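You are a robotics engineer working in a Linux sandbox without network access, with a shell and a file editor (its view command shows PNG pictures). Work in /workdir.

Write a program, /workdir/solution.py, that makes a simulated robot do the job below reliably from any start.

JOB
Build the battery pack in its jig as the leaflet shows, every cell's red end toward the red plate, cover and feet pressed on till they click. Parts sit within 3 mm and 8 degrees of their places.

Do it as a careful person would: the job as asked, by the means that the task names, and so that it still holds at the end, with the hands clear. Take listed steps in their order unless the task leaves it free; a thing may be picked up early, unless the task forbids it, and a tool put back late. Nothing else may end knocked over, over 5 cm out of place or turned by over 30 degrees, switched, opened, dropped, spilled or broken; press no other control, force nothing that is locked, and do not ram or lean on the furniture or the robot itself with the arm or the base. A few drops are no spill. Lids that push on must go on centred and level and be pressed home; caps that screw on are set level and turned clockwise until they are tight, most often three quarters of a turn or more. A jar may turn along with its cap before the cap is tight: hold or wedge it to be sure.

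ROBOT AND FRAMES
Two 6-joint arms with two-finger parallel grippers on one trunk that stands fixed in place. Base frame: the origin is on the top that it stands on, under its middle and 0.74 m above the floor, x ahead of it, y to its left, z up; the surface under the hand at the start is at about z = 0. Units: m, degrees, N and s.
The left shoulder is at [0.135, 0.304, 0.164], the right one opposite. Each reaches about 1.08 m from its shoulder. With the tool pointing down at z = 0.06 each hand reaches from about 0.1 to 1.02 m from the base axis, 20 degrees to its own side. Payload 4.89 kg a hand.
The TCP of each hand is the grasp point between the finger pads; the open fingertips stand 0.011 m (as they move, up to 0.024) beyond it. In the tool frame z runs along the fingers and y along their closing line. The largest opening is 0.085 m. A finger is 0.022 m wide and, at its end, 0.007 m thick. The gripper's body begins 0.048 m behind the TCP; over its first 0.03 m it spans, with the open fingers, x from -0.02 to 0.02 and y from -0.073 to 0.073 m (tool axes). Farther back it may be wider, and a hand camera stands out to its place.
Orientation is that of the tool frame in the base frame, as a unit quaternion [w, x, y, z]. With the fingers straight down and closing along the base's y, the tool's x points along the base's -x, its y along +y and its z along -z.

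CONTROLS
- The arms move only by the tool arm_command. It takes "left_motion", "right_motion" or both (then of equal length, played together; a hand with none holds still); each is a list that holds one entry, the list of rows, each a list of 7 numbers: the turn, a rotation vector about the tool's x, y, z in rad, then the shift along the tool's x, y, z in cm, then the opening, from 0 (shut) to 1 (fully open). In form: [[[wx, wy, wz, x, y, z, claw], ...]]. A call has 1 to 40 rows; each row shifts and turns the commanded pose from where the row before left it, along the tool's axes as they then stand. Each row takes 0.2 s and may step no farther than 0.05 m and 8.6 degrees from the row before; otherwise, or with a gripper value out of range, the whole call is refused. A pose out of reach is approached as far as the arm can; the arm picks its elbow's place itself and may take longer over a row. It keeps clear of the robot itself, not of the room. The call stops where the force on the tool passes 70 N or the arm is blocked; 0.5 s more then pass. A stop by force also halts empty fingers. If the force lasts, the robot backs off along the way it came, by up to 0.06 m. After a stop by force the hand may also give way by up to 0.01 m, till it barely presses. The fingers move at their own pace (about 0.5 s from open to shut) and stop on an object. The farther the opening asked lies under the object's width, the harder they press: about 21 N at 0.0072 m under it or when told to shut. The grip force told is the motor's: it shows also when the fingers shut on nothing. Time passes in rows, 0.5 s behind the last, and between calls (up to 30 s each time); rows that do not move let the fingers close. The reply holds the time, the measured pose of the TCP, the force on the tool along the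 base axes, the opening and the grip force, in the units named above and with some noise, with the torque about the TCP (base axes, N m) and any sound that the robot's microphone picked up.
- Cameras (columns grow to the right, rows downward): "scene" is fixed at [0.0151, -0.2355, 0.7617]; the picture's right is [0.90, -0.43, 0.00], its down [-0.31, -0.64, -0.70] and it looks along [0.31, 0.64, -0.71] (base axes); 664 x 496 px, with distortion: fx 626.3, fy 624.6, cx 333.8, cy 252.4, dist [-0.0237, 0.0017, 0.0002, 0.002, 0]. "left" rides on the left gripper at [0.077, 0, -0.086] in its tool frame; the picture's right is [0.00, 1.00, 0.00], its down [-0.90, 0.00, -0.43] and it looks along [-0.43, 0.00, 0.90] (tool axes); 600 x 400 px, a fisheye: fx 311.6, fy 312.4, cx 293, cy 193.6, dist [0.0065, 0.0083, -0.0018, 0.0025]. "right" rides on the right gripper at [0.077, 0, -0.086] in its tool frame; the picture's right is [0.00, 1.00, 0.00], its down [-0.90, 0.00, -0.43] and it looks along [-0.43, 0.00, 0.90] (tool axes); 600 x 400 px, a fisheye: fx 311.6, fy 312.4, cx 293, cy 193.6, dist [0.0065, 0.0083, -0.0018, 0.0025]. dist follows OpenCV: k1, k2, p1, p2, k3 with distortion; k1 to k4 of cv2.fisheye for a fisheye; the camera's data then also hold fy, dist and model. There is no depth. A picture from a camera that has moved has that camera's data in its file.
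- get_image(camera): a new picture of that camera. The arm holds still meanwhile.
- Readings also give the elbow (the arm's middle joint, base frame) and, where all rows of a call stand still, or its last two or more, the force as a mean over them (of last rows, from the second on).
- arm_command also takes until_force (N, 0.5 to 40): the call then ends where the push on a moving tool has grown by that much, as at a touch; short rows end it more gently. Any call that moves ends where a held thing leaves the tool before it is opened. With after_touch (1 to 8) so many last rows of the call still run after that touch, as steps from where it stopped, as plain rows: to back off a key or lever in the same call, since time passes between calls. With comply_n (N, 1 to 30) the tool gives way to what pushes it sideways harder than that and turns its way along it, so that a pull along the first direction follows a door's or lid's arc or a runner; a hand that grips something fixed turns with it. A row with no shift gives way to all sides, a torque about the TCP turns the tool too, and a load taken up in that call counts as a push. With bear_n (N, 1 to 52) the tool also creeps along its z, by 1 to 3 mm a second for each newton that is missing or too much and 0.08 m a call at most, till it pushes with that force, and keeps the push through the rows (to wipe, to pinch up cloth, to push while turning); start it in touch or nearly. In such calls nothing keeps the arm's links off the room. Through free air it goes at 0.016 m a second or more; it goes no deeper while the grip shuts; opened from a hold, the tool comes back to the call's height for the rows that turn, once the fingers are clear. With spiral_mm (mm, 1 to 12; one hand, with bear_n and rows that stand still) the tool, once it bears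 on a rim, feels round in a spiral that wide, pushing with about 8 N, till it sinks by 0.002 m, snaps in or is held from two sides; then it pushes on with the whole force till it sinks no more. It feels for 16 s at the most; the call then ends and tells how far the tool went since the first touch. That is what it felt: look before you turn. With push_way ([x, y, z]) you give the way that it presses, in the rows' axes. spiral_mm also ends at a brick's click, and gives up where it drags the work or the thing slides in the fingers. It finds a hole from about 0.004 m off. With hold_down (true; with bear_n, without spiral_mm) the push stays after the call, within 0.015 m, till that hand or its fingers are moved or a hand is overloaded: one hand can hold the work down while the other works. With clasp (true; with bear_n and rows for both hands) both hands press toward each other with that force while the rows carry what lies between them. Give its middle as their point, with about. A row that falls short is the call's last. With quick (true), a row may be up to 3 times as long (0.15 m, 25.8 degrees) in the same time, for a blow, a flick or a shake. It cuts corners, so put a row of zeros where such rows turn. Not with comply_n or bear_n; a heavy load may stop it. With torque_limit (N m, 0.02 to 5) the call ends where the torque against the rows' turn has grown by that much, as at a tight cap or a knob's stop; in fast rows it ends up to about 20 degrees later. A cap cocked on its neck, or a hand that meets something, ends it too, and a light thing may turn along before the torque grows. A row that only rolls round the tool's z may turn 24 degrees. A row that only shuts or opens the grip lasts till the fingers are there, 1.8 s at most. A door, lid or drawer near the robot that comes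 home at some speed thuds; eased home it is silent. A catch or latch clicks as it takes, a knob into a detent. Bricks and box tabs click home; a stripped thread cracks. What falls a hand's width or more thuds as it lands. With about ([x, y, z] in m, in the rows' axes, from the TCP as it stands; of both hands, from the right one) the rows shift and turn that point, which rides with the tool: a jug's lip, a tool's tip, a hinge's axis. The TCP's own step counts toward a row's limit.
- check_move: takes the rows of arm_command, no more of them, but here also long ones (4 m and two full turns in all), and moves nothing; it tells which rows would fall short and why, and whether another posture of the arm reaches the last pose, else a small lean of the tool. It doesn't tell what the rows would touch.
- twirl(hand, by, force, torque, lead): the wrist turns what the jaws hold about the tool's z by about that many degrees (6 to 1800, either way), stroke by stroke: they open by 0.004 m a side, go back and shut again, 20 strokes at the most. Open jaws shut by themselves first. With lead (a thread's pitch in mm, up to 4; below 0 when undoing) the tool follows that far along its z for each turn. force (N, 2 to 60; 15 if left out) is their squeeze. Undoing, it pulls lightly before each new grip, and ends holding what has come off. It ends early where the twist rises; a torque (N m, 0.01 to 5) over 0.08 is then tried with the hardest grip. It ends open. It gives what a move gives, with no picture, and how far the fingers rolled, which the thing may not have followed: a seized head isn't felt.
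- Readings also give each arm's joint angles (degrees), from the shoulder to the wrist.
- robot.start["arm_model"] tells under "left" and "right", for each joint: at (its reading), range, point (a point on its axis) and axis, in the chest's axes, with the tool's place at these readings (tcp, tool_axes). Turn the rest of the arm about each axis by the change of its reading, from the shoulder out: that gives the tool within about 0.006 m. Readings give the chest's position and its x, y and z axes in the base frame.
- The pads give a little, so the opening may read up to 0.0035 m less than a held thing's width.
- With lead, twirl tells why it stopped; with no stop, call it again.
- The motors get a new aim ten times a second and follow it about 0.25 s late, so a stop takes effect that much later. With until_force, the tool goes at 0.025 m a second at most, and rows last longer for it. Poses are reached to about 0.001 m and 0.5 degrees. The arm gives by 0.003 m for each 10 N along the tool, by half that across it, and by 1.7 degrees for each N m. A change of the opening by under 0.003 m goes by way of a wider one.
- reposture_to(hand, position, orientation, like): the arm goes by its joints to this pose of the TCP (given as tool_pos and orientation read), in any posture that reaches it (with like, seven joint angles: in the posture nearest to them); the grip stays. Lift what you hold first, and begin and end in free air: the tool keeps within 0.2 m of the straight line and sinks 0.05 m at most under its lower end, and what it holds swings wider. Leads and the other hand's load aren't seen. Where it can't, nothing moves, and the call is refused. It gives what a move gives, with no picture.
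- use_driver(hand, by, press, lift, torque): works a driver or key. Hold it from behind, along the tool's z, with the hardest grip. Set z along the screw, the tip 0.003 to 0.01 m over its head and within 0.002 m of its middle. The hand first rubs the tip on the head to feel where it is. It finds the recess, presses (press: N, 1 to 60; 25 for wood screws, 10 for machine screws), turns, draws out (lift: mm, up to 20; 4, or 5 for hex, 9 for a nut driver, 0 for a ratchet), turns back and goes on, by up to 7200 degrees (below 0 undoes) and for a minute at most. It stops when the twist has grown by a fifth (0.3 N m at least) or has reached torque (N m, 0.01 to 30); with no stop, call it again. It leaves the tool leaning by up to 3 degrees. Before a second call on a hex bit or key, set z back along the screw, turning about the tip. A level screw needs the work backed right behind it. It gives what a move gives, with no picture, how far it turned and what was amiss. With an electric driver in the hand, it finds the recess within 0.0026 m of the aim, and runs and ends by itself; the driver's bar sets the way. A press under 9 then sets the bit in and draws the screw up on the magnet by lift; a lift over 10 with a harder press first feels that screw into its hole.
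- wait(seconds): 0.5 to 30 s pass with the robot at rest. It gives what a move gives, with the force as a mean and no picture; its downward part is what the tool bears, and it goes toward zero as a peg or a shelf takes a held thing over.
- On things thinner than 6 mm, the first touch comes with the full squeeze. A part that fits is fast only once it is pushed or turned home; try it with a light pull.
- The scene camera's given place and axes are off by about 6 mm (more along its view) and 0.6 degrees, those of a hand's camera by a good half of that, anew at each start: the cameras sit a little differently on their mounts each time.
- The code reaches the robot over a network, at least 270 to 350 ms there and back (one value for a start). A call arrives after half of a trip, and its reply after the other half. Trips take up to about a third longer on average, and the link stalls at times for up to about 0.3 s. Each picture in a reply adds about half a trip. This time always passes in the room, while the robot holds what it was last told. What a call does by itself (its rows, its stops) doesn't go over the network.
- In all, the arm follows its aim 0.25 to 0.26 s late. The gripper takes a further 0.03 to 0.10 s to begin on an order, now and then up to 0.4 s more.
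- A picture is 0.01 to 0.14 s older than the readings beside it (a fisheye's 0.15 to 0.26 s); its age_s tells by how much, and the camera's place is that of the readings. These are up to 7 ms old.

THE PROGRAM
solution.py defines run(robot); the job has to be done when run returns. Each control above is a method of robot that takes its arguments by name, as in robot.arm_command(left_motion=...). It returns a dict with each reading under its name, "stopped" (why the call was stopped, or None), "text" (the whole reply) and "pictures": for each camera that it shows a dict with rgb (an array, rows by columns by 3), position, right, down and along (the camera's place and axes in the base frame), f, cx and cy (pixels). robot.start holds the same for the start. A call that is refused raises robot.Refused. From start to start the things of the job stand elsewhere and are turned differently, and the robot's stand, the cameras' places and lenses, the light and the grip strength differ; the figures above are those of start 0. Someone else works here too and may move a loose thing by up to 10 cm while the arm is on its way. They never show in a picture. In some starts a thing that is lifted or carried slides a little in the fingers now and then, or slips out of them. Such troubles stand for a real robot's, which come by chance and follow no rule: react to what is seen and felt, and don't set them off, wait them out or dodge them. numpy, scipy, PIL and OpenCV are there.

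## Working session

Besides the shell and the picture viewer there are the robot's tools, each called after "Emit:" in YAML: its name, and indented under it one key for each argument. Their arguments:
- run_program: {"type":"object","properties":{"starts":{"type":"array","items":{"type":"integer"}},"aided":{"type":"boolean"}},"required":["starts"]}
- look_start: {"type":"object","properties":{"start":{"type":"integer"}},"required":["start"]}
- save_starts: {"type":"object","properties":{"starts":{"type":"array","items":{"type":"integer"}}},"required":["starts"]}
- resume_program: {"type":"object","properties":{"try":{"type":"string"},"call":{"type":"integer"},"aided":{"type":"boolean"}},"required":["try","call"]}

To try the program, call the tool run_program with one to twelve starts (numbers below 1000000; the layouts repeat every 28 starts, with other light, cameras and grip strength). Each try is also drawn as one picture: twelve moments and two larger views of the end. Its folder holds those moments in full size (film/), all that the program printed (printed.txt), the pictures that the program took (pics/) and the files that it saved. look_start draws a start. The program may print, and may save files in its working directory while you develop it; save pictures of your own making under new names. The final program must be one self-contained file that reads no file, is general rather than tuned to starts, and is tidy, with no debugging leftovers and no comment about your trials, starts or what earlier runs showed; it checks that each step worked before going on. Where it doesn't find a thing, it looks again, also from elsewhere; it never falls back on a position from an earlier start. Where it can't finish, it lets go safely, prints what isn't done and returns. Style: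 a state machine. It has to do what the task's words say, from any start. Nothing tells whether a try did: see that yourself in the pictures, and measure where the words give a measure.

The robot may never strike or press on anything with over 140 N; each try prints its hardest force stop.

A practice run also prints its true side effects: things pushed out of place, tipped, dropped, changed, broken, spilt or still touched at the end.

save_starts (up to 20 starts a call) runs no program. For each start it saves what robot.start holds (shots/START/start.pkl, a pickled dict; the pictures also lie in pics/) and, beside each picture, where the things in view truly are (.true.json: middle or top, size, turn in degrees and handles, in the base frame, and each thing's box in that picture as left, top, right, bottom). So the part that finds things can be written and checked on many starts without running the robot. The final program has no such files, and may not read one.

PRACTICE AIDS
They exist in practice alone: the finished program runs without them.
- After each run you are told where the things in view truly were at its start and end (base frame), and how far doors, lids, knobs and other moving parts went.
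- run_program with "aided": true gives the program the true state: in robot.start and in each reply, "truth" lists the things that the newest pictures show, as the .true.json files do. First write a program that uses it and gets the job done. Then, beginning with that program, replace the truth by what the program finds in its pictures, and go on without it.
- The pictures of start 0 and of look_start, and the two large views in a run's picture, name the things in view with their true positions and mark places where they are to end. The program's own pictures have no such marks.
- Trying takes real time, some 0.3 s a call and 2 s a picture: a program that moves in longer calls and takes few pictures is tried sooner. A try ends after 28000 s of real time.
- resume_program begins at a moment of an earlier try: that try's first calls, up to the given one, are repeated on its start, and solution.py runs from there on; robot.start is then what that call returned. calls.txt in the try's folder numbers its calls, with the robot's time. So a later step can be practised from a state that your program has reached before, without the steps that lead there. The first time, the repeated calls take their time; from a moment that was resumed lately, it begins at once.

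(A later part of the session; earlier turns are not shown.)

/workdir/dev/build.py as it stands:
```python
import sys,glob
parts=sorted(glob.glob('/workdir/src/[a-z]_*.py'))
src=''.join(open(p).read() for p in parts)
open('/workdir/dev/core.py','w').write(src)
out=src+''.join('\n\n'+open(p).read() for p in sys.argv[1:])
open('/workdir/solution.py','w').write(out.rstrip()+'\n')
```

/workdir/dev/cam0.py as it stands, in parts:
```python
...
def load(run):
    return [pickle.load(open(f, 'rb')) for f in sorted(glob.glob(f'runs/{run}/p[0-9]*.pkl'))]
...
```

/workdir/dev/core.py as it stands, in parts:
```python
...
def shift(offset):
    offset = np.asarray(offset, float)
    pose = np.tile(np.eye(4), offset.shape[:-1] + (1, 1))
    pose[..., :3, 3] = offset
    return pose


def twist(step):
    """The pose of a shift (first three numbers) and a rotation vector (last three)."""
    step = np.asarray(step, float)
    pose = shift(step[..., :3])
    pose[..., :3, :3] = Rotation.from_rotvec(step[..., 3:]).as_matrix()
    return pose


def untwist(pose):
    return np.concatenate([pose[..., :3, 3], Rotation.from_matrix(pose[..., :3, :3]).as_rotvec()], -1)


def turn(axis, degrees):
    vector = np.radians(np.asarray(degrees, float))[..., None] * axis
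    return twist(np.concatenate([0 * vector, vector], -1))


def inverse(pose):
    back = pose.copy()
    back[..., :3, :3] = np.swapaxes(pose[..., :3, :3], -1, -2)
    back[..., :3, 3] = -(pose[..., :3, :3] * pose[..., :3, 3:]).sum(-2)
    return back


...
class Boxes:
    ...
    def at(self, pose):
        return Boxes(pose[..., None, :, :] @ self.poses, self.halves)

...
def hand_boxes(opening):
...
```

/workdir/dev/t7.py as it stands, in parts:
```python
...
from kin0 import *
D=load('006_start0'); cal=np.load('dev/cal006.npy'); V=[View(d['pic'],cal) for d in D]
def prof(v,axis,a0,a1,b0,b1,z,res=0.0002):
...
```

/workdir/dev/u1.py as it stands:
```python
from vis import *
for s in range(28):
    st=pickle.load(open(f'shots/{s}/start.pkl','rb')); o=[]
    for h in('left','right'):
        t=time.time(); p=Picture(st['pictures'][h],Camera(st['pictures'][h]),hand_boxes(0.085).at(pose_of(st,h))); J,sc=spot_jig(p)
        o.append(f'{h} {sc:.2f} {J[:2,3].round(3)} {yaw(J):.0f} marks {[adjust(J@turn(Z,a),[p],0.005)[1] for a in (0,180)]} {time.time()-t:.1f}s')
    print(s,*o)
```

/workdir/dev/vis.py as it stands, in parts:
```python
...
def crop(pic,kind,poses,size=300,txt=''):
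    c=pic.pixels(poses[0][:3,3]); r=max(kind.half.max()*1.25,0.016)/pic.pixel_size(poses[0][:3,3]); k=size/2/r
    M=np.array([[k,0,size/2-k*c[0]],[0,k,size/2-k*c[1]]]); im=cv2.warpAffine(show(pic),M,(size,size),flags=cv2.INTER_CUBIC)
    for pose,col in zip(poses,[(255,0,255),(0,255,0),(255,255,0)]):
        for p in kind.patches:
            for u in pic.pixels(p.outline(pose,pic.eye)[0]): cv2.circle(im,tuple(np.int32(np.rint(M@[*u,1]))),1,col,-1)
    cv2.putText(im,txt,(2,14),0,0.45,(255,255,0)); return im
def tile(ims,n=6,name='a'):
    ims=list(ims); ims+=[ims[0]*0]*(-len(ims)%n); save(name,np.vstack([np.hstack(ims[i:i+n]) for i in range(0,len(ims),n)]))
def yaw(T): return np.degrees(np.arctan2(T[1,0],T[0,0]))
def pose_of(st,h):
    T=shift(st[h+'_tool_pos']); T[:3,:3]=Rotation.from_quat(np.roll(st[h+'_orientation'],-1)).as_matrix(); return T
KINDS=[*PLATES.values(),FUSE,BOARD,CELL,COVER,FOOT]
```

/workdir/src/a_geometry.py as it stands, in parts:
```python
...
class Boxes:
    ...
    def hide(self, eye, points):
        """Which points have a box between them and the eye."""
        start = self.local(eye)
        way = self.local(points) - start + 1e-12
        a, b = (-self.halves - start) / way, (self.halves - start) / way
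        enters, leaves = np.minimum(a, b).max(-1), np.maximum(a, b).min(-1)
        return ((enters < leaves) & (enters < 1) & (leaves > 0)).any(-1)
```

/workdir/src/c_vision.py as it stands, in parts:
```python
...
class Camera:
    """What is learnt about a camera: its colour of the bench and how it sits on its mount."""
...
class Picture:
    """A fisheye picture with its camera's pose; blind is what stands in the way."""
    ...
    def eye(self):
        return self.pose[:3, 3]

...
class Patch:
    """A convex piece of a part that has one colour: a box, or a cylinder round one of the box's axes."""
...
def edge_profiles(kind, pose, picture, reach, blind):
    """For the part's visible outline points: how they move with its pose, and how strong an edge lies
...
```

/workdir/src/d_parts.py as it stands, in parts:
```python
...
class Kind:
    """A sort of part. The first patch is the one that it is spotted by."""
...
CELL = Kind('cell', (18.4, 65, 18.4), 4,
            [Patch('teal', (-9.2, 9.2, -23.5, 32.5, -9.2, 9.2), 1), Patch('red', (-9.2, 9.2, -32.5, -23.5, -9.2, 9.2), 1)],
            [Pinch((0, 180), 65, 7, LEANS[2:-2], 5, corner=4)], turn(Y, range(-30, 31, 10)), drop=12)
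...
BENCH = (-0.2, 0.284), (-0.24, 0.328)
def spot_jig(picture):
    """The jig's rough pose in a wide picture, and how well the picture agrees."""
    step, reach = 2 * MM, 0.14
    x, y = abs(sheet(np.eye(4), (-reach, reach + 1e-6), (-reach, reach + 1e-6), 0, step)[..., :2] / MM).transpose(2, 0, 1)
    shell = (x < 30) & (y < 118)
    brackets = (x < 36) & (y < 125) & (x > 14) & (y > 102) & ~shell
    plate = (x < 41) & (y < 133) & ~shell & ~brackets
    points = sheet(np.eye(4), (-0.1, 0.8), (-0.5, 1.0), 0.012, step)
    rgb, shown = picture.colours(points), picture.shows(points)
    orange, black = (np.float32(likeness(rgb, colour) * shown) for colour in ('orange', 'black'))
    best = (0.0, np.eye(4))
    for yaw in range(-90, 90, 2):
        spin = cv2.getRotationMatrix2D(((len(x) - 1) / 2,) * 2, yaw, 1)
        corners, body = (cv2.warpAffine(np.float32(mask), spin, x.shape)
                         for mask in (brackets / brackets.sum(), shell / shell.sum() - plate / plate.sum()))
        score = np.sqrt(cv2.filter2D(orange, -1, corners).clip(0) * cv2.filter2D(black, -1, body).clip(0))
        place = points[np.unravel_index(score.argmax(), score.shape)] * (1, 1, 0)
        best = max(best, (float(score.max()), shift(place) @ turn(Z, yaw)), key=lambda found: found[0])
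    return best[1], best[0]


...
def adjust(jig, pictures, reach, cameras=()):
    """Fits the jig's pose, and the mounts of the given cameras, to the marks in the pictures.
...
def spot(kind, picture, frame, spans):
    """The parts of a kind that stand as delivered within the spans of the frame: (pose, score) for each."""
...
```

```bash
cd /workdir; sed -i 's/return ((enters < leaves) & (enters < 1) & (leaves > 0)).any(-1)/return ((0 < enters) \& (enters < leaves) \& (enters < 1)).any(-1)/' src/a_geometry.py
sed -i 's/    rgb, shown = picture.colours(points), picture.shows(points)/    rgb, shown = picture.colours(points), picture.frames(points)/' src/d_parts.py; python3 dev/build.py; python3 dev/u1.py
```

```text
0 left 0.72 [0.236 0.218] 0 marks [12, 0] 3.3s right 0.18 [0.778 0.308] -68 marks [0, 0] 3.2s
1 left 0.51 [0.242 0.22 ] 0 marks [8, 0] 3.2s right 0.58 [0.246 0.214] 0 marks [9, 0] 3.2s
2 left 0.64 [0.242 0.22 ] 0 marks [12, 0] 3.1s right 0.20 [ 0.77  -0.158] 82 marks [0, 0] 3.1s
3 left 0.66 [0.244 0.22 ] 0 marks [10, 0] 2.9s right 0.46 [0.236 0.218] 0 marks [7, 0] 2.6s
4 left 0.68 [0.246 0.22 ] 0 marks [12, 0] 2.7s right 0.17 [ 0.776 -0.184] 84 marks [0, 0] 2.6s
5 left 0.74 [0.242 0.22 ] 0 marks [12, 0] 2.6s right 0.60 [0.24  0.222] 0 marks [8, 0] 2.5s
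6 left 0.69 [0.238 0.222] 0 marks [12, 0] 2.5s right 0.20 [ 0.786 -0.152] -66 marks [0, 0] 2.6s
7 left 0.58 [0.24  0.216] 0 marks [9, 1] 2.6s right 0.21 [ 0.77 -0.15] 62 marks [0, 0] 2.5s
8 left 0.55 [0.242 0.216] 0 marks [9, 0] 2.6s right 0.20 [0.774 0.312] -56 marks [0, 0] 2.5s
9 left 0.34 [0.236 0.222] 0 marks [4, 0] 2.6s right 0.50 [0.238 0.216] 0 marks [6, 0] 2.7s
10 left 0.65 [0.248 0.222] 0 marks [12, 0] 2.7s right 0.58 [0.246 0.218] 0 marks [9, 0] 2.6s
11 left 0.58 [0.24  0.216] 0 marks [11, 0] 2.6s right 0.52 [0.242 0.222] 0 marks [8, 0] 2.6s
12 left 0.52 [0.244 0.422] 0 marks [8, 0] 2.5s right 0.17 [ 0.618 -0.018] -2 marks [1, 1] 2.5s
13 left 0.62 [0.242 0.218] 0 marks [12, 0] 2.7s right 0.57 [0.242 0.218] 0 marks [8, 0] 2.7s
14 left 0.69 [0.244 0.22 ] 0 marks [12, 0] 2.7s right 0.22 [ 0.766 -0.18 ] 72 marks [0, 0] 2.6s
15 left 0.47 [0.242 0.418] 0 marks [8, 0] 2.7s right 0.22 [0.728 0.192] -56 marks [0, 0] 2.7s
16 left 0.46 [0.24  0.426] 0 marks [6, 0] 2.7s right 0.20 [ 0.78  -0.192] 52 marks [0, 0] 2.7s
17 left 0.68 [0.244 0.22 ] 0 marks [12, 0] 2.7s right 0.53 [0.24  0.216] 0 marks [8, 0] 2.6s
18 left 0.51 [0.234 0.214] 0 marks [6, 0] 2.6s right 0.21 [ 0.676 -0.162] 70 marks [0, 0] 2.6s
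19 left 0.59 [0.238 0.222] 0 marks [11, 0] 2.7s right 0.22 [ 0.798 -0.172] -90 marks [0, 0] 2.7s
20 left 0.51 [0.234 0.422] 0 marks [8, 0] 2.8s right 0.54 [0.236 0.412] 0 marks [12, 0] 2.6s
21 left 0.70 [0.24  0.224] 0 marks [12, 0] 2.6s right 0.56 [0.24 0.22] 0 marks [8, 0] 2.7s
22 left 0.46 [0.242 0.422] 0 marks [7, 0] 2.7s right 0.22 [ 0.556 -0.108] -4 marks [0, 1] 2.7s
23 left 0.69 [0.242 0.218] 0 marks [12, 0] 2.8s right 0.22 [ 0.772 -0.16 ] 82 marks [0, 0] 2.5s
24 left 0.60 [0.246 0.212] 0 marks [11, 0] 2.5s right 0.16 [ 0.778 -0.19 ] 80 marks [0, 0] 2.5s
25 left 0.69 [0.24  0.218] 0 marks [12, 0] 2.7s right 0.18 [0.766 0.32 ] -50 marks [0, 0] 2.6s
26 left 0.53 [0.236 0.216] 0 marks [10, 0] 2.6s right 0.59 [0.244 0.216] 0 marks [9, 0] 2.7s
27 left 0.63 [0.242 0.222] 0 marks [12, 0] 2.7s right 0.50 [0.236 0.22 ] 0 marks [6, 0] 2.7s
```

```bash
cd /workdir; cat > dev/u2.py <<'E'
from vis import *
D=[pickle.load(open(f,'rb')) for f in sorted(glob.glob('runs/006_start0/p[0-9]*.pkl'))]
st=pickle.load(open('shots/0/start.pkl','rb')); cam=Camera(st['pictures']['right'])
P=[Picture(d['pic'],cam,hand_boxes(0.085).at(pose_of(d['state'],'right'))) for d in D]
J=shift([0.24,0.22,0])
for reach in(0.006,0.002):
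    J,n,e=adjust(J,[P[i] for i in(1,7,13,16)],reach,[cam]); print(J[:3,3]*1000,yaw(J),n,e,untwist(cam.mount)*[1000,1000,1000,57,57,57])
J,n,e=adjust(J,P[:19],0.002,[cam]); print(J[:3,3]*1000,yaw(J),n,e,untwist(cam.mount)*[1000,1000,1000,57,57,57])
ims=[];out=[]
for i in (1,7,19,20,21,22,23,24,25,26,27,28,29):
    t=time.time()
    for k in KINDS:
        for T,sc in spot(k,P[i],J,BENCH):
            out.append((k.name,round(T[1,3],2),f'{T[0,3]*1000:.2f} {T[1,3]*1000:.2f} yaw {yaw(T):.2f} sc {sc:.2f} view {i}'))
            if k is not CELL or i in(20,21): ims.append(crop(P[i],k,[T],200,f'{k.name} {i} {sc:.2f}'))
    print(i,round(time.time()-t,1),end='; ')
for o in sorted(out): print(*o)
tile(ims,9)
E
python3 dev/u2.py
```

```text
[239.42979903 220.05813379   0.        ] 0.045311405699418626 29 0.10950884534770466 [ 0.52827893 -0.1690431   0.00673102 -0.30318584 -0.05580262  0.0182787 ]
[239.42581454 220.05897705   0.        ] 0.048215602178761016 29 0.1116024363652457 [ 0.5395499  -0.20715126  0.00678327 -0.31593293 -0.05895411  0.01533199]
[239.60732052 220.15644657   0.        ] -0.02737069183857663 189 0.16610889769054893 [ 0.49254538  0.07621463  0.04610842 -0.26601482 -0.02644878  0.07276287]
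1 2.8; 7 2.3; 19 2.1; 20 2.5; 21 2.4; 22 2.5; 23 1.9; 24 2.1; 25 2.2; 26 1.9; 27 1.8; 28 2.2; 29 2.5; black plate 0.02 331.10 21.76 yaw -176.97 sc 0.20 view 22
black plate 0.04 381.24 35.16 yaw -92.52 sc 0.35 view 20
black plate 0.04 83.86 40.97 yaw 153.61 sc 0.49 view 28
black plate 0.14 320.23 136.99 yaw -85.12 sc 0.38 view 7
black plate 0.14 338.88 143.42 yaw -84.58 sc 0.39 view 19
black plate 0.14 340.54 137.45 yaw -85.20 sc 0.43 view 20
black plate 0.14 353.15 137.03 yaw -84.55 sc 0.41 view 22
black plate 0.17 316.99 172.46 yaw -85.37 sc 0.31 view 7
black plate 0.17 343.21 173.10 yaw -85.42 sc 0.45 view 20
black plate 0.18 313.96 175.43 yaw -84.60 sc 0.35 view 1
black plate 0.18 337.75 178.23 yaw -85.04 sc 0.42 view 19
black plate 0.19 338.98 189.76 yaw -86.05 sc 0.33 view 29
black plate 0.22 321.48 222.63 yaw -85.34 sc 0.39 view 29
black plate 0.22 386.81 224.36 yaw -175.69 sc 0.30 view 19
black plate 0.23 332.39 228.83 yaw -85.14 sc 0.40 view 28
black plate 0.23 389.04 229.42 yaw -175.14 sc 0.51 view 20
black plate 0.24 198.74 238.48 yaw 179.81 sc 0.34 view 7
black plate 0.26 325.62 258.34 yaw -86.50 sc 0.29 view 29
black plate 0.26 338.07 264.71 yaw -85.07 sc 0.36 view 28
black plate 0.26 341.90 262.15 yaw -85.63 sc 0.49 view 21
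black plate 0.26 392.81 264.19 yaw -174.89 sc 0.51 view 25
black plate 0.26 482.20 258.29 yaw -177.28 sc 0.30 view 19
black plate 0.26 483.94 261.63 yaw -176.20 sc 0.35 view 24
black plate 0.26 485.11 258.06 yaw -177.12 sc 0.36 view 20
black plate 0.26 487.37 262.55 yaw -179.03 sc 0.39 view 23
black plate 0.26 487.51 263.00 yaw -179.28 sc 0.32 view 25
black plate 0.3 316.04 296.99 yaw -84.94 sc 0.42 view 29
black plate 0.3 317.55 301.72 yaw -85.13 sc 0.38 view 19
black plate 0.3 328.70 299.07 yaw -85.08 sc 0.35 view 28
black plate 0.32 457.38 315.03 yaw -91.50 sc 0.37 view 26
black plate 0.33 315.37 332.21 yaw -84.93 sc 0.45 view 29
black plate 0.33 319.96 329.39 yaw -85.25 sc 0.30 view 28
black plate 0.33 322.50 331.20 yaw -86.80 sc 0.34 view 27
black plate 0.33 326.75 329.23 yaw -85.73 sc 0.65 view 26
black plate 0.34 241.42 341.04 yaw -89.78 sc 0.43 view 27
black plate 0.39 364.22 393.67 yaw 170.26 sc 0.41 view 22
black plate 0.4 284.66 403.54 yaw 173.90 sc 0.56 view 20
black plate 0.4 324.37 403.88 yaw 174.57 sc 0.51 view 23
black plate 0.41 270.68 405.11 yaw 170.51 sc 0.62 view 1
black plate 0.41 303.82 409.66 yaw 176.63 sc 0.44 view 27
black plate 0.41 336.48 409.55 yaw 174.47 sc 0.43 view 27
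black plate 0.41 347.15 413.09 yaw 176.45 sc 0.30 view 29
black plate 0.41 508.84 408.48 yaw -179.88 sc 0.28 view 24
black plate 0.42 201.21 424.23 yaw 173.74 sc 0.43 view 27
black plate 0.42 208.18 421.75 yaw 174.16 sc 0.49 view 26
black plate 0.42 244.56 418.41 yaw 174.51 sc 0.47 view 26
black plate 0.42 245.45 422.91 yaw 175.03 sc 0.54 view 28
black plate 0.42 272.75 421.69 yaw 174.74 sc 0.70 view 29
black plate 0.42 272.77 421.27 yaw 174.48 sc 0.84 view 27
black plate 0.42 273.20 415.24 yaw -175.56 sc 0.51 view 20
black plate 0.42 273.43 421.20 yaw 174.72 sc 0.75 view 26
black plate 0.42 280.95 415.15 yaw 175.35 sc 0.47 view 26
black plate 0.42 318.69 417.29 yaw 179.40 sc 0.38 view 28
black plate 0.43 209.05 426.44 yaw 174.76 sc 0.58 view 28
black plate 0.44 158.53 436.02 yaw -133.21 sc 0.46 view 25
black plate 0.45 286.62 449.83 yaw -94.95 sc 0.27 view 28
black plate 0.53 372.10 532.07 yaw -89.84 sc 0.33 view 26
black plate 0.54 294.53 537.85 yaw -89.40 sc 0.23 view 28
black plate 0.54 362.24 538.37 yaw -91.03 sc 0.39 view 28
black plate 0.54 367.60 536.12 yaw -89.16 sc 0.31 view 29
blue plate 0.43 193.60 429.27 yaw 174.84 sc 0.82 view 27
blue plate 0.43 194.31 428.90 yaw 175.44 sc 0.76 view 26
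blue plate 0.43 194.75 429.59 yaw 174.66 sc 0.77 view 28
board 0.04 261.54 35.20 yaw -88.53 sc 0.10 view 20
board 0.04 311.20 39.07 yaw 85.13 sc 0.36 view 1
board 0.06 329.74 63.22 yaw -175.80 sc 0.32 view 22
board 0.11 447.52 108.75 yaw -134.01 sc 0.14 view 29
board 0.22 391.02 224.03 yaw 5.28 sc 0.74 view 20
board 0.23 477.83 227.02 yaw -5.41 sc 0.20 view 22
board 0.24 349.53 238.23 yaw 82.87 sc 0.22 view 21
board 0.29 467.66 293.31 yaw -163.50 sc 0.16 view 24
board 0.29 487.30 287.02 yaw 174.21 sc 0.30 view 21
board 0.3 374.67 296.26 yaw 14.87 sc 0.24 view 27
board 0.32 186.53 320.66 yaw -48.21 sc 0.18 view 27
board 0.32 294.93 323.33 yaw 51.17 sc 0.25 view 27
board 0.35 214.13 353.13 yaw -90.51 sc 0.13 view 25
board 0.35 273.16 346.05 yaw 89.91 sc 0.29 view 27
board 0.38 225.84 382.41 yaw 62.70 sc 0.15 view 27
board 0.38 318.87 379.27 yaw 5.99 sc 0.32 view 23
board 0.38 348.72 381.68 yaw -5.43 sc 0.34 view 28
board 0.38 517.90 376.63 yaw 179.79 sc 0.59 view 22
board 0.45 352.90 450.58 yaw 173.10 sc 0.40 view 27
board 0.45 370.92 445.57 yaw -173.76 sc 0.16 view 24
board 0.54 229.67 537.04 yaw -91.82 sc 0.23 view 29
board 0.54 260.38 537.25 yaw -90.62 sc 0.24 view 29
board 0.54 542.52 543.53 yaw 92.05 sc 0.10 view 19
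cell 0.12 337.73 123.19 yaw 94.45 sc 0.52 view 7
cell 0.12 338.68 123.54 yaw 94.69 sc 0.49 view 19
cell 0.12 338.96 123.37 yaw 94.60 sc 0.54 view 20
cell 0.12 339.81 123.16 yaw 94.99 sc 0.66 view 22
cell 0.16 338.67 162.43 yaw -84.97 sc 0.52 view 19
cell 0.16 338.98 161.52 yaw -85.03 sc 0.58 view 21
cell 0.16 339.22 161.98 yaw -84.63 sc 0.55 view 20
cell 0.16 344.95 162.46 yaw -85.02 sc 0.43 view 7
cell 0.16 348.95 162.97 yaw -114.29 sc 0.19 view 29
cell 0.2 322.46 199.32 yaw 95.00 sc 0.43 view 22
cell 0.2 325.25 200.00 yaw -84.88 sc 0.58 view 19
cell 0.2 331.07 200.20 yaw 94.99 sc 0.58 view 7
cell 0.2 331.58 201.56 yaw 94.26 sc 0.55 view 29
cell 0.2 331.86 199.91 yaw 95.31 sc 0.57 view 21
cell 0.2 332.00 200.12 yaw 94.66 sc 0.63 view 20
cell 0.2 332.59 199.80 yaw 95.13 sc 0.67 view 25
cell 0.2 333.58 200.17 yaw 102.92 sc 0.52 view 28
cell 0.24 328.90 238.88 yaw -84.97 sc 0.58 view 20
cell 0.24 331.85 239.87 yaw -85.32 sc 0.56 view 28
cell 0.24 331.88 239.52 yaw -84.88 sc 0.62 view 19
cell 0.24 331.98 240.52 yaw -84.50 sc 0.50 view 29
cell 0.24 332.20 238.86 yaw -85.13 sc 0.58 view 21
cell 0.24 332.47 239.34 yaw -85.02 sc 0.57 view 25
cell 0.24 333.10 239.25 yaw -85.16 sc 0.57 view 22
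cell 0.28 313.82 276.95 yaw 94.32 sc 0.45 view 25
cell 0.28 314.30 276.74 yaw -85.33 sc 0.70 view 20
cell 0.28 317.16 277.04 yaw 94.33 sc 0.47 view 22
cell 0.28 324.88 278.61 yaw 94.63 sc 0.51 view 29
cell 0.28 325.27 277.93 yaw 95.09 sc 0.70 view 19
cell 0.28 325.67 278.46 yaw 94.82 sc 0.72 view 28
cell 0.32 311.96 316.03 yaw 93.91 sc 0.45 view 25
cell 0.32 315.09 316.08 yaw -85.63 sc 0.62 view 19
cell 0.32 321.55 317.13 yaw 94.62 sc 0.51 view 29
cell 0.32 321.98 316.34 yaw 95.38 sc 0.69 view 20
cell 0.32 322.25 317.14 yaw 94.87 sc 0.75 view 28
cover 0.17 378.57 174.43 yaw -173.94 sc 0.36 view 24
cover 0.17 460.55 172.70 yaw -176.51 sc 1.00 view 21
cover 0.19 467.83 193.18 yaw 0.67 sc 0.47 view 22
cover 0.19 471.43 193.94 yaw 3.52 sc 0.99 view 24
cover 0.19 471.56 193.99 yaw 3.54 sc 0.99 view 23
cover 0.21 470.75 213.98 yaw 3.96 sc 0.48 view 19
cover 0.29 269.24 293.45 yaw -170.77 sc 0.14 view 29
foot 0.17 365.13 165.58 yaw -93.57 sc 0.58 view 24
foot 0.17 404.26 165.83 yaw -127.90 sc 0.48 view 7
foot 0.22 391.22 216.38 yaw 174.67 sc 0.29 view 25
foot 0.22 394.66 221.32 yaw -55.76 sc 0.39 view 7
foot 0.27 302.60 267.01 yaw -151.31 sc 0.41 view 7
foot 0.34 225.14 344.27 yaw -100.55 sc 0.55 view 25
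foot 0.34 496.40 337.76 yaw -170.75 sc 0.92 view 29
foot 0.34 496.87 337.67 yaw 160.69 sc 0.79 view 23
foot 0.34 496.94 337.70 yaw -94.73 sc 0.70 view 26
foot 0.34 496.97 337.57 yaw 164.44 sc 0.70 view 22
foot 0.35 261.40 349.97 yaw -110.58 sc 0.32 view 28
foot 0.41 196.14 414.36 yaw -176.46 sc 0.34 view 25
foot 0.53 394.63 528.17 yaw 158.28 sc 0.70 view 26
foot 0.53 394.82 528.71 yaw 138.66 sc 0.84 view 29
fuse -0.02 488.86 -19.34 yaw -101.01 sc 0.37 view 19
fuse 0.01 327.58 7.68 yaw -179.00 sc 0.47 view 22
fuse 0.02 281.80 22.85 yaw -95.04 sc 0.00 view 1
fuse 0.02 289.65 22.60 yaw -88.49 sc 0.00 view 20
fuse 0.02 326.59 22.91 yaw -161.57 sc 0.16 view 1
fuse 0.1 267.03 102.68 yaw -86.52 sc 0.52 view 1
fuse 0.1 280.18 102.79 yaw 171.63 sc 0.51 view 19
fuse 0.13 272.99 130.61 yaw -174.92 sc 0.63 view 1
fuse 0.13 297.82 134.51 yaw -179.30 sc 0.43 view 20
fuse 0.13 350.99 126.06 yaw -84.28 sc 0.66 view 20
fuse 0.16 357.07 164.10 yaw -84.56 sc 0.68 view 20
fuse 0.18 398.52 177.02 yaw -175.34 sc 0.79 view 20
fuse 0.19 324.37 188.88 yaw -83.43 sc 0.00 view 25
fuse 0.22 317.27 219.56 yaw -176.60 sc 0.57 view 22
fuse 0.23 294.24 228.10 yaw -175.00 sc 0.64 view 29
fuse 0.25 309.35 253.00 yaw -98.00 sc 0.00 view 21
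fuse 0.25 488.68 254.20 yaw -167.97 sc 0.46 view 24
fuse 0.26 291.26 261.25 yaw -174.80 sc 0.60 view 29
fuse 0.26 387.52 264.85 yaw -175.40 sc 0.93 view 21
fuse 0.26 387.78 263.36 yaw -175.00 sc 0.85 view 20
fuse 0.3 309.80 297.35 yaw -104.93 sc 0.24 view 25
fuse 0.31 334.78 313.59 yaw -85.38 sc 0.63 view 20
fuse 0.31 337.14 312.17 yaw -84.99 sc 0.84 view 21
fuse 0.35 240.56 345.36 yaw -90.55 sc 0.55 view 27
fuse 0.36 276.13 356.77 yaw -97.37 sc 0.59 view 28
fuse 0.41 352.10 413.66 yaw 173.94 sc 0.93 view 26
fuse 0.41 352.32 414.01 yaw 174.74 sc 0.97 view 28
fuse 0.42 352.24 417.60 yaw 173.95 sc 0.65 view 27
fuse 0.42 373.96 421.63 yaw -177.74 sc 0.34 view 24
fuse 0.43 300.29 431.49 yaw -172.60 sc 0.09 view 23
red plate 0.4 231.20 403.43 yaw 177.26 sc 0.52 view 1
red plate 0.4 235.97 403.59 yaw -125.54 sc 0.57 view 25
red plate 0.43 233.02 425.25 yaw 174.86 sc 0.89 view 27
red plate 0.43 233.78 425.08 yaw 175.70 sc 0.71 view 26
red plate 0.43 234.20 425.69 yaw 175.00 sc 0.75 view 28
yellow plate 0.41 312.79 413.11 yaw 179.19 sc 0.60 view 20
yellow plate 0.42 312.05 415.71 yaw 174.05 sc 0.76 view 1
yellow plate 0.42 312.45 417.79 yaw 174.05 sc 0.74 view 27
yellow plate 0.42 312.57 418.27 yaw 173.82 sc 0.74 view 29
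yellow plate 0.42 312.62 417.47 yaw 174.81 sc 0.83 view 26
yellow plate 0.42 312.72 418.01 yaw 175.07 sc 0.79 view 28
yellow plate 0.42 313.10 417.14 yaw 175.30 sc 0.69 view 23
```

View /workdir/view/a.png

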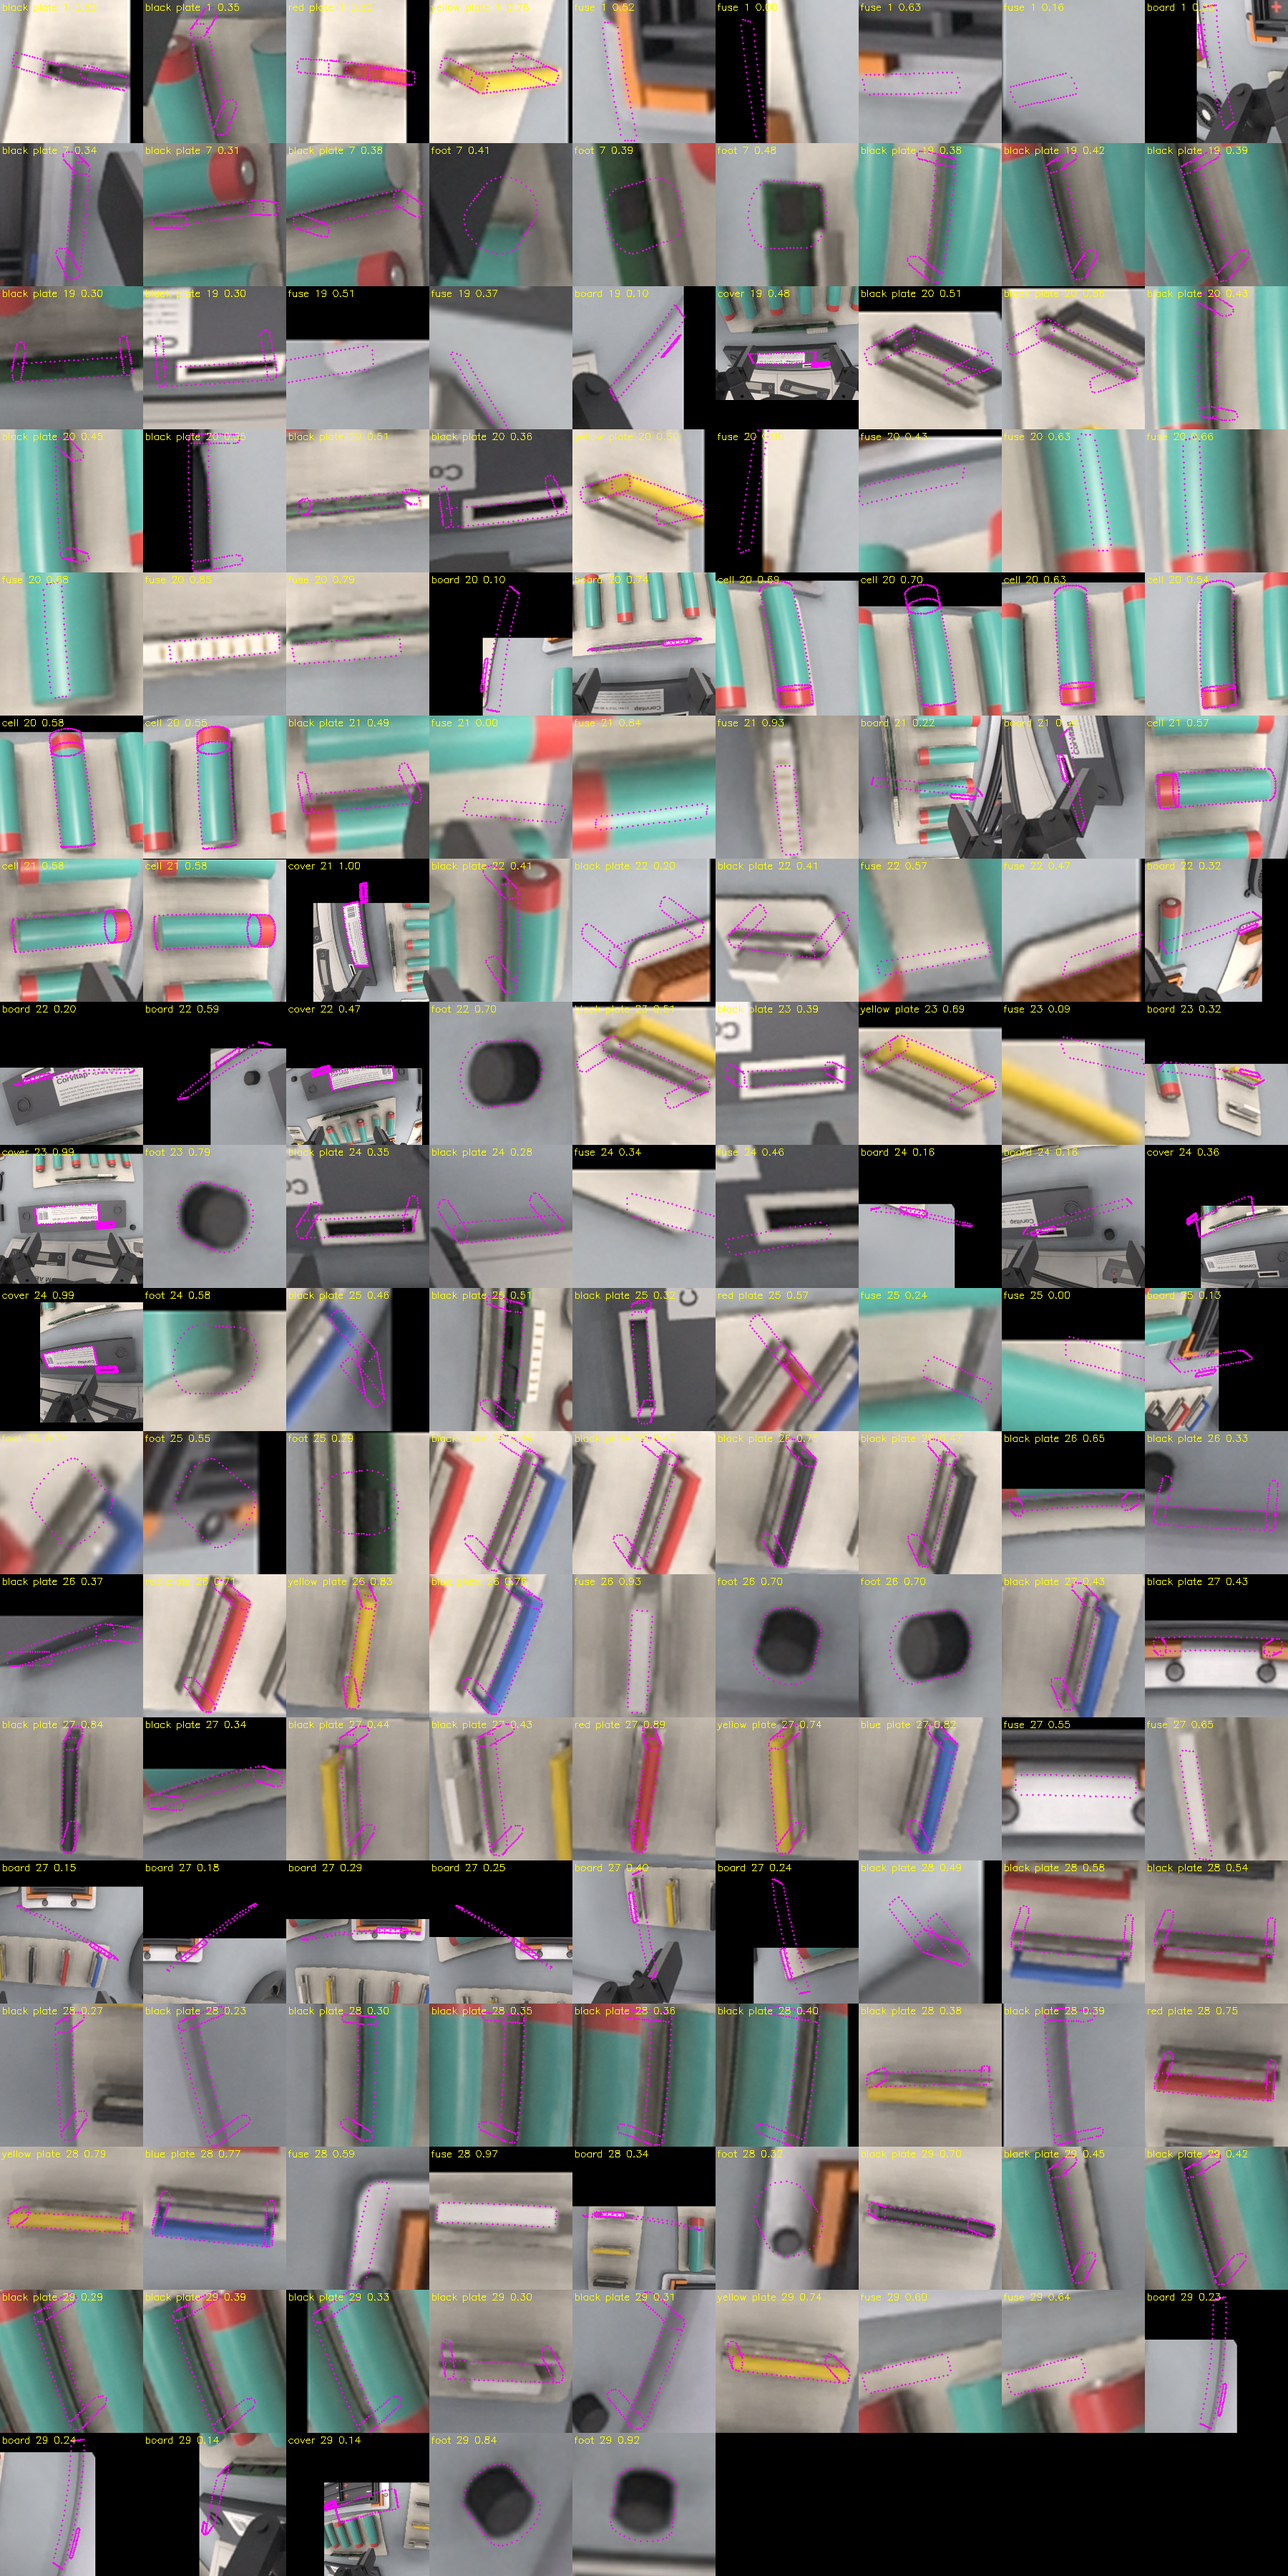

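```bash
cd /workdir; cat > dev/u3.py <<'E'
from vis import *
from scipy.optimize import minimize
D=[pickle.load(open(f,'rb')) for f in sorted(glob.glob('runs/006_start0/p[0-9]*.pkl'))]
st=pickle.load(open('shots/0/start.pkl','rb')); cam=Camera(D[24]['pic']); cam.mount=twist(np.load('dev/cal006.npy'))
P=[Picture(d['pic'],cam,hand_boxes(0.085).at(pose_of(d['state'],'right'))) for d in D]
def resid(kind,T,pics):
    out=[]
    for p in pics:
        m,o,s=edge_profiles(kind,T,p,0.002,None)
        if len(m)==0: continue
        pk=np.clip(s-0.7*s.max(1,keepdims=True),0,None)+1e-9; e=pk@o/pk.sum(1); w=s.max(1)>0.6
        out.append(e[w])
    return np.concatenate(out)
def cost(kind,T,pics):
    t=[]
    for p in pics:
        m,o,s=edge_profiles(kind,T,p,0.0015,None); t.append(s[:,len(o)//2].clip(0))
    return -np.concatenate(t).mean()
def tune(name,make,d0,T0,views,free=(0,1,2,3,4,5)):
    pics=[P[i] for i in views]; sc=np.array([1e-3]*3+[0.017]*3)[list(free)]
    def un(x):
        s=np.zeros(6); s[list(free)]=x[:len(free)]*sc; return make(*x[len(free):]),T0@twist(s)
    x=np.r_[np.zeros(len(free)),d0]
    for st in (0.5,0.2):
        x=minimize(lambda x:cost(*un(x),pics),x,method='Nelder-Mead',options=dict(initial_simplex=x+np.r_[np.zeros((1,len(x))),np.eye(len(x))*st],maxfev=250)).x
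    k,T=un(x); print(name,'dims',x[len(free):].round(2),'pos',(T[:3,3]*1000).round(2),'rot',np.degrees(untwist(T0)[3:]*0+untwist(inverse(T0)@T)[3:]).round(2),round(cost(k,T,pics),3),flush=True)
    return [crop(p,k,[T],300,name) for p in pics[:3]]
def K(p): return Kind('',(10,40,10),0,p,[],None,0)
ims=[]
def pl(c): return lambda t,l,b,w:K([Patch(c,s) for s in[(-t,t,-l,l,9.2-b,9.2),(-t,t,-l,-l+w,-4,9.2),(-t,t,l-w,l,-4,9.2)]])
ims+=tune('red',pl('red'),[2,20,5,2.5],shift([0.2337,0.4253,0.0132])@turn(Z,175),(26,27,28))
ims+=tune('yellow',pl('yellow'),[2,20,5,2.5],shift([0.3126,0.418,0.0132])@turn(Z,174.5),(26,27,28,29))
ims+=tune('fuse',lambda t,l:K([Patch('white',(-t,t,-l,l,-9,9))]),[2.1,12],shift([0.3522,0.4138,0.013])@turn(Z,174.5),(26,27,28,29),(0,1,2,5))
ims+=tune('foot',lambda r,h:K([Patch('black',(-r,r,-r,r,h-5.5-11,h-5.5),2)]),[6.2,11],shift([0.4969,0.3377,0.0055]),(24,25,29,23,22,26),(0,1))
ims+=tune('foot',lambda r,h,b:K([Patch('black',(-r,r,-r,r,b-5.5,h-5.5),2)]),[6.2,11,0.5],shift([0.4969,0.3377,0.0055]),(25,26,23,24,29,22),(0,1))
ims+=tune('cell',lambda r,a,b,c:K([Patch('teal',(-r,r,b,c,-r,r),1),Patch('red',(-r,r,a,b,-r,r),1)]),[9.2,-32,-23,32],shift([0.331,0.2392,0.0132])@turn(Z,-85),(20,21,25,22,19,28),(0,2,5))
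ims+=tune('board',lambda t,l,a,b,w,h:K([Patch('white',(-w,w,a,b,8.25,h)),Patch('green',(-t,t,-l,l,-8.25,8.25))]),[0.8,65,20.2,50.2,2.2,14.75],shift([0.391,0.2245,0.01225])@turn(Z,5.2),(20,21,19,22,23,24,25),(0,1,2,4,5))
tile(ims,6)
E
time python3 dev/u3.py
```

```text
red dims [ 1.9  20.    5.56  2.58] pos [232.85 425.89  11.85] rot [ 0.26  0.58 -0.37] -0.912
yellow dims [ 1.97 19.87  4.86  2.96] pos [312.61 417.98  12.9 ] rot [0.25 0.2  0.06] -0.882
fuse dims [ 2.02 12.08] pos [352.44 414.11  12.19] rot [0.   0.   0.19] -0.975
foot dims [6.07 9.77] pos [496.92 337.79   5.5 ] rot [0. 0. 0.] -0.873
foot dims [6.37 8.73 0.  ] pos [496.95 337.79   5.5 ] rot [0. 0. 0.] -0.972
cell dims [  8.77 -31.88 -22.49  30.91] pos [331.   239.15  13.16] rot [ 0.    0.   -0.05] -0.746
board dims [ 0.44 64.85 19.65 49.5   2.16 13.91] pos [390.92 224.93  12.33] rot [ 0.   -0.69 -0.18] -0.727
real	0m43.613s
user	0m43.536s
sys	0m0.132s
```

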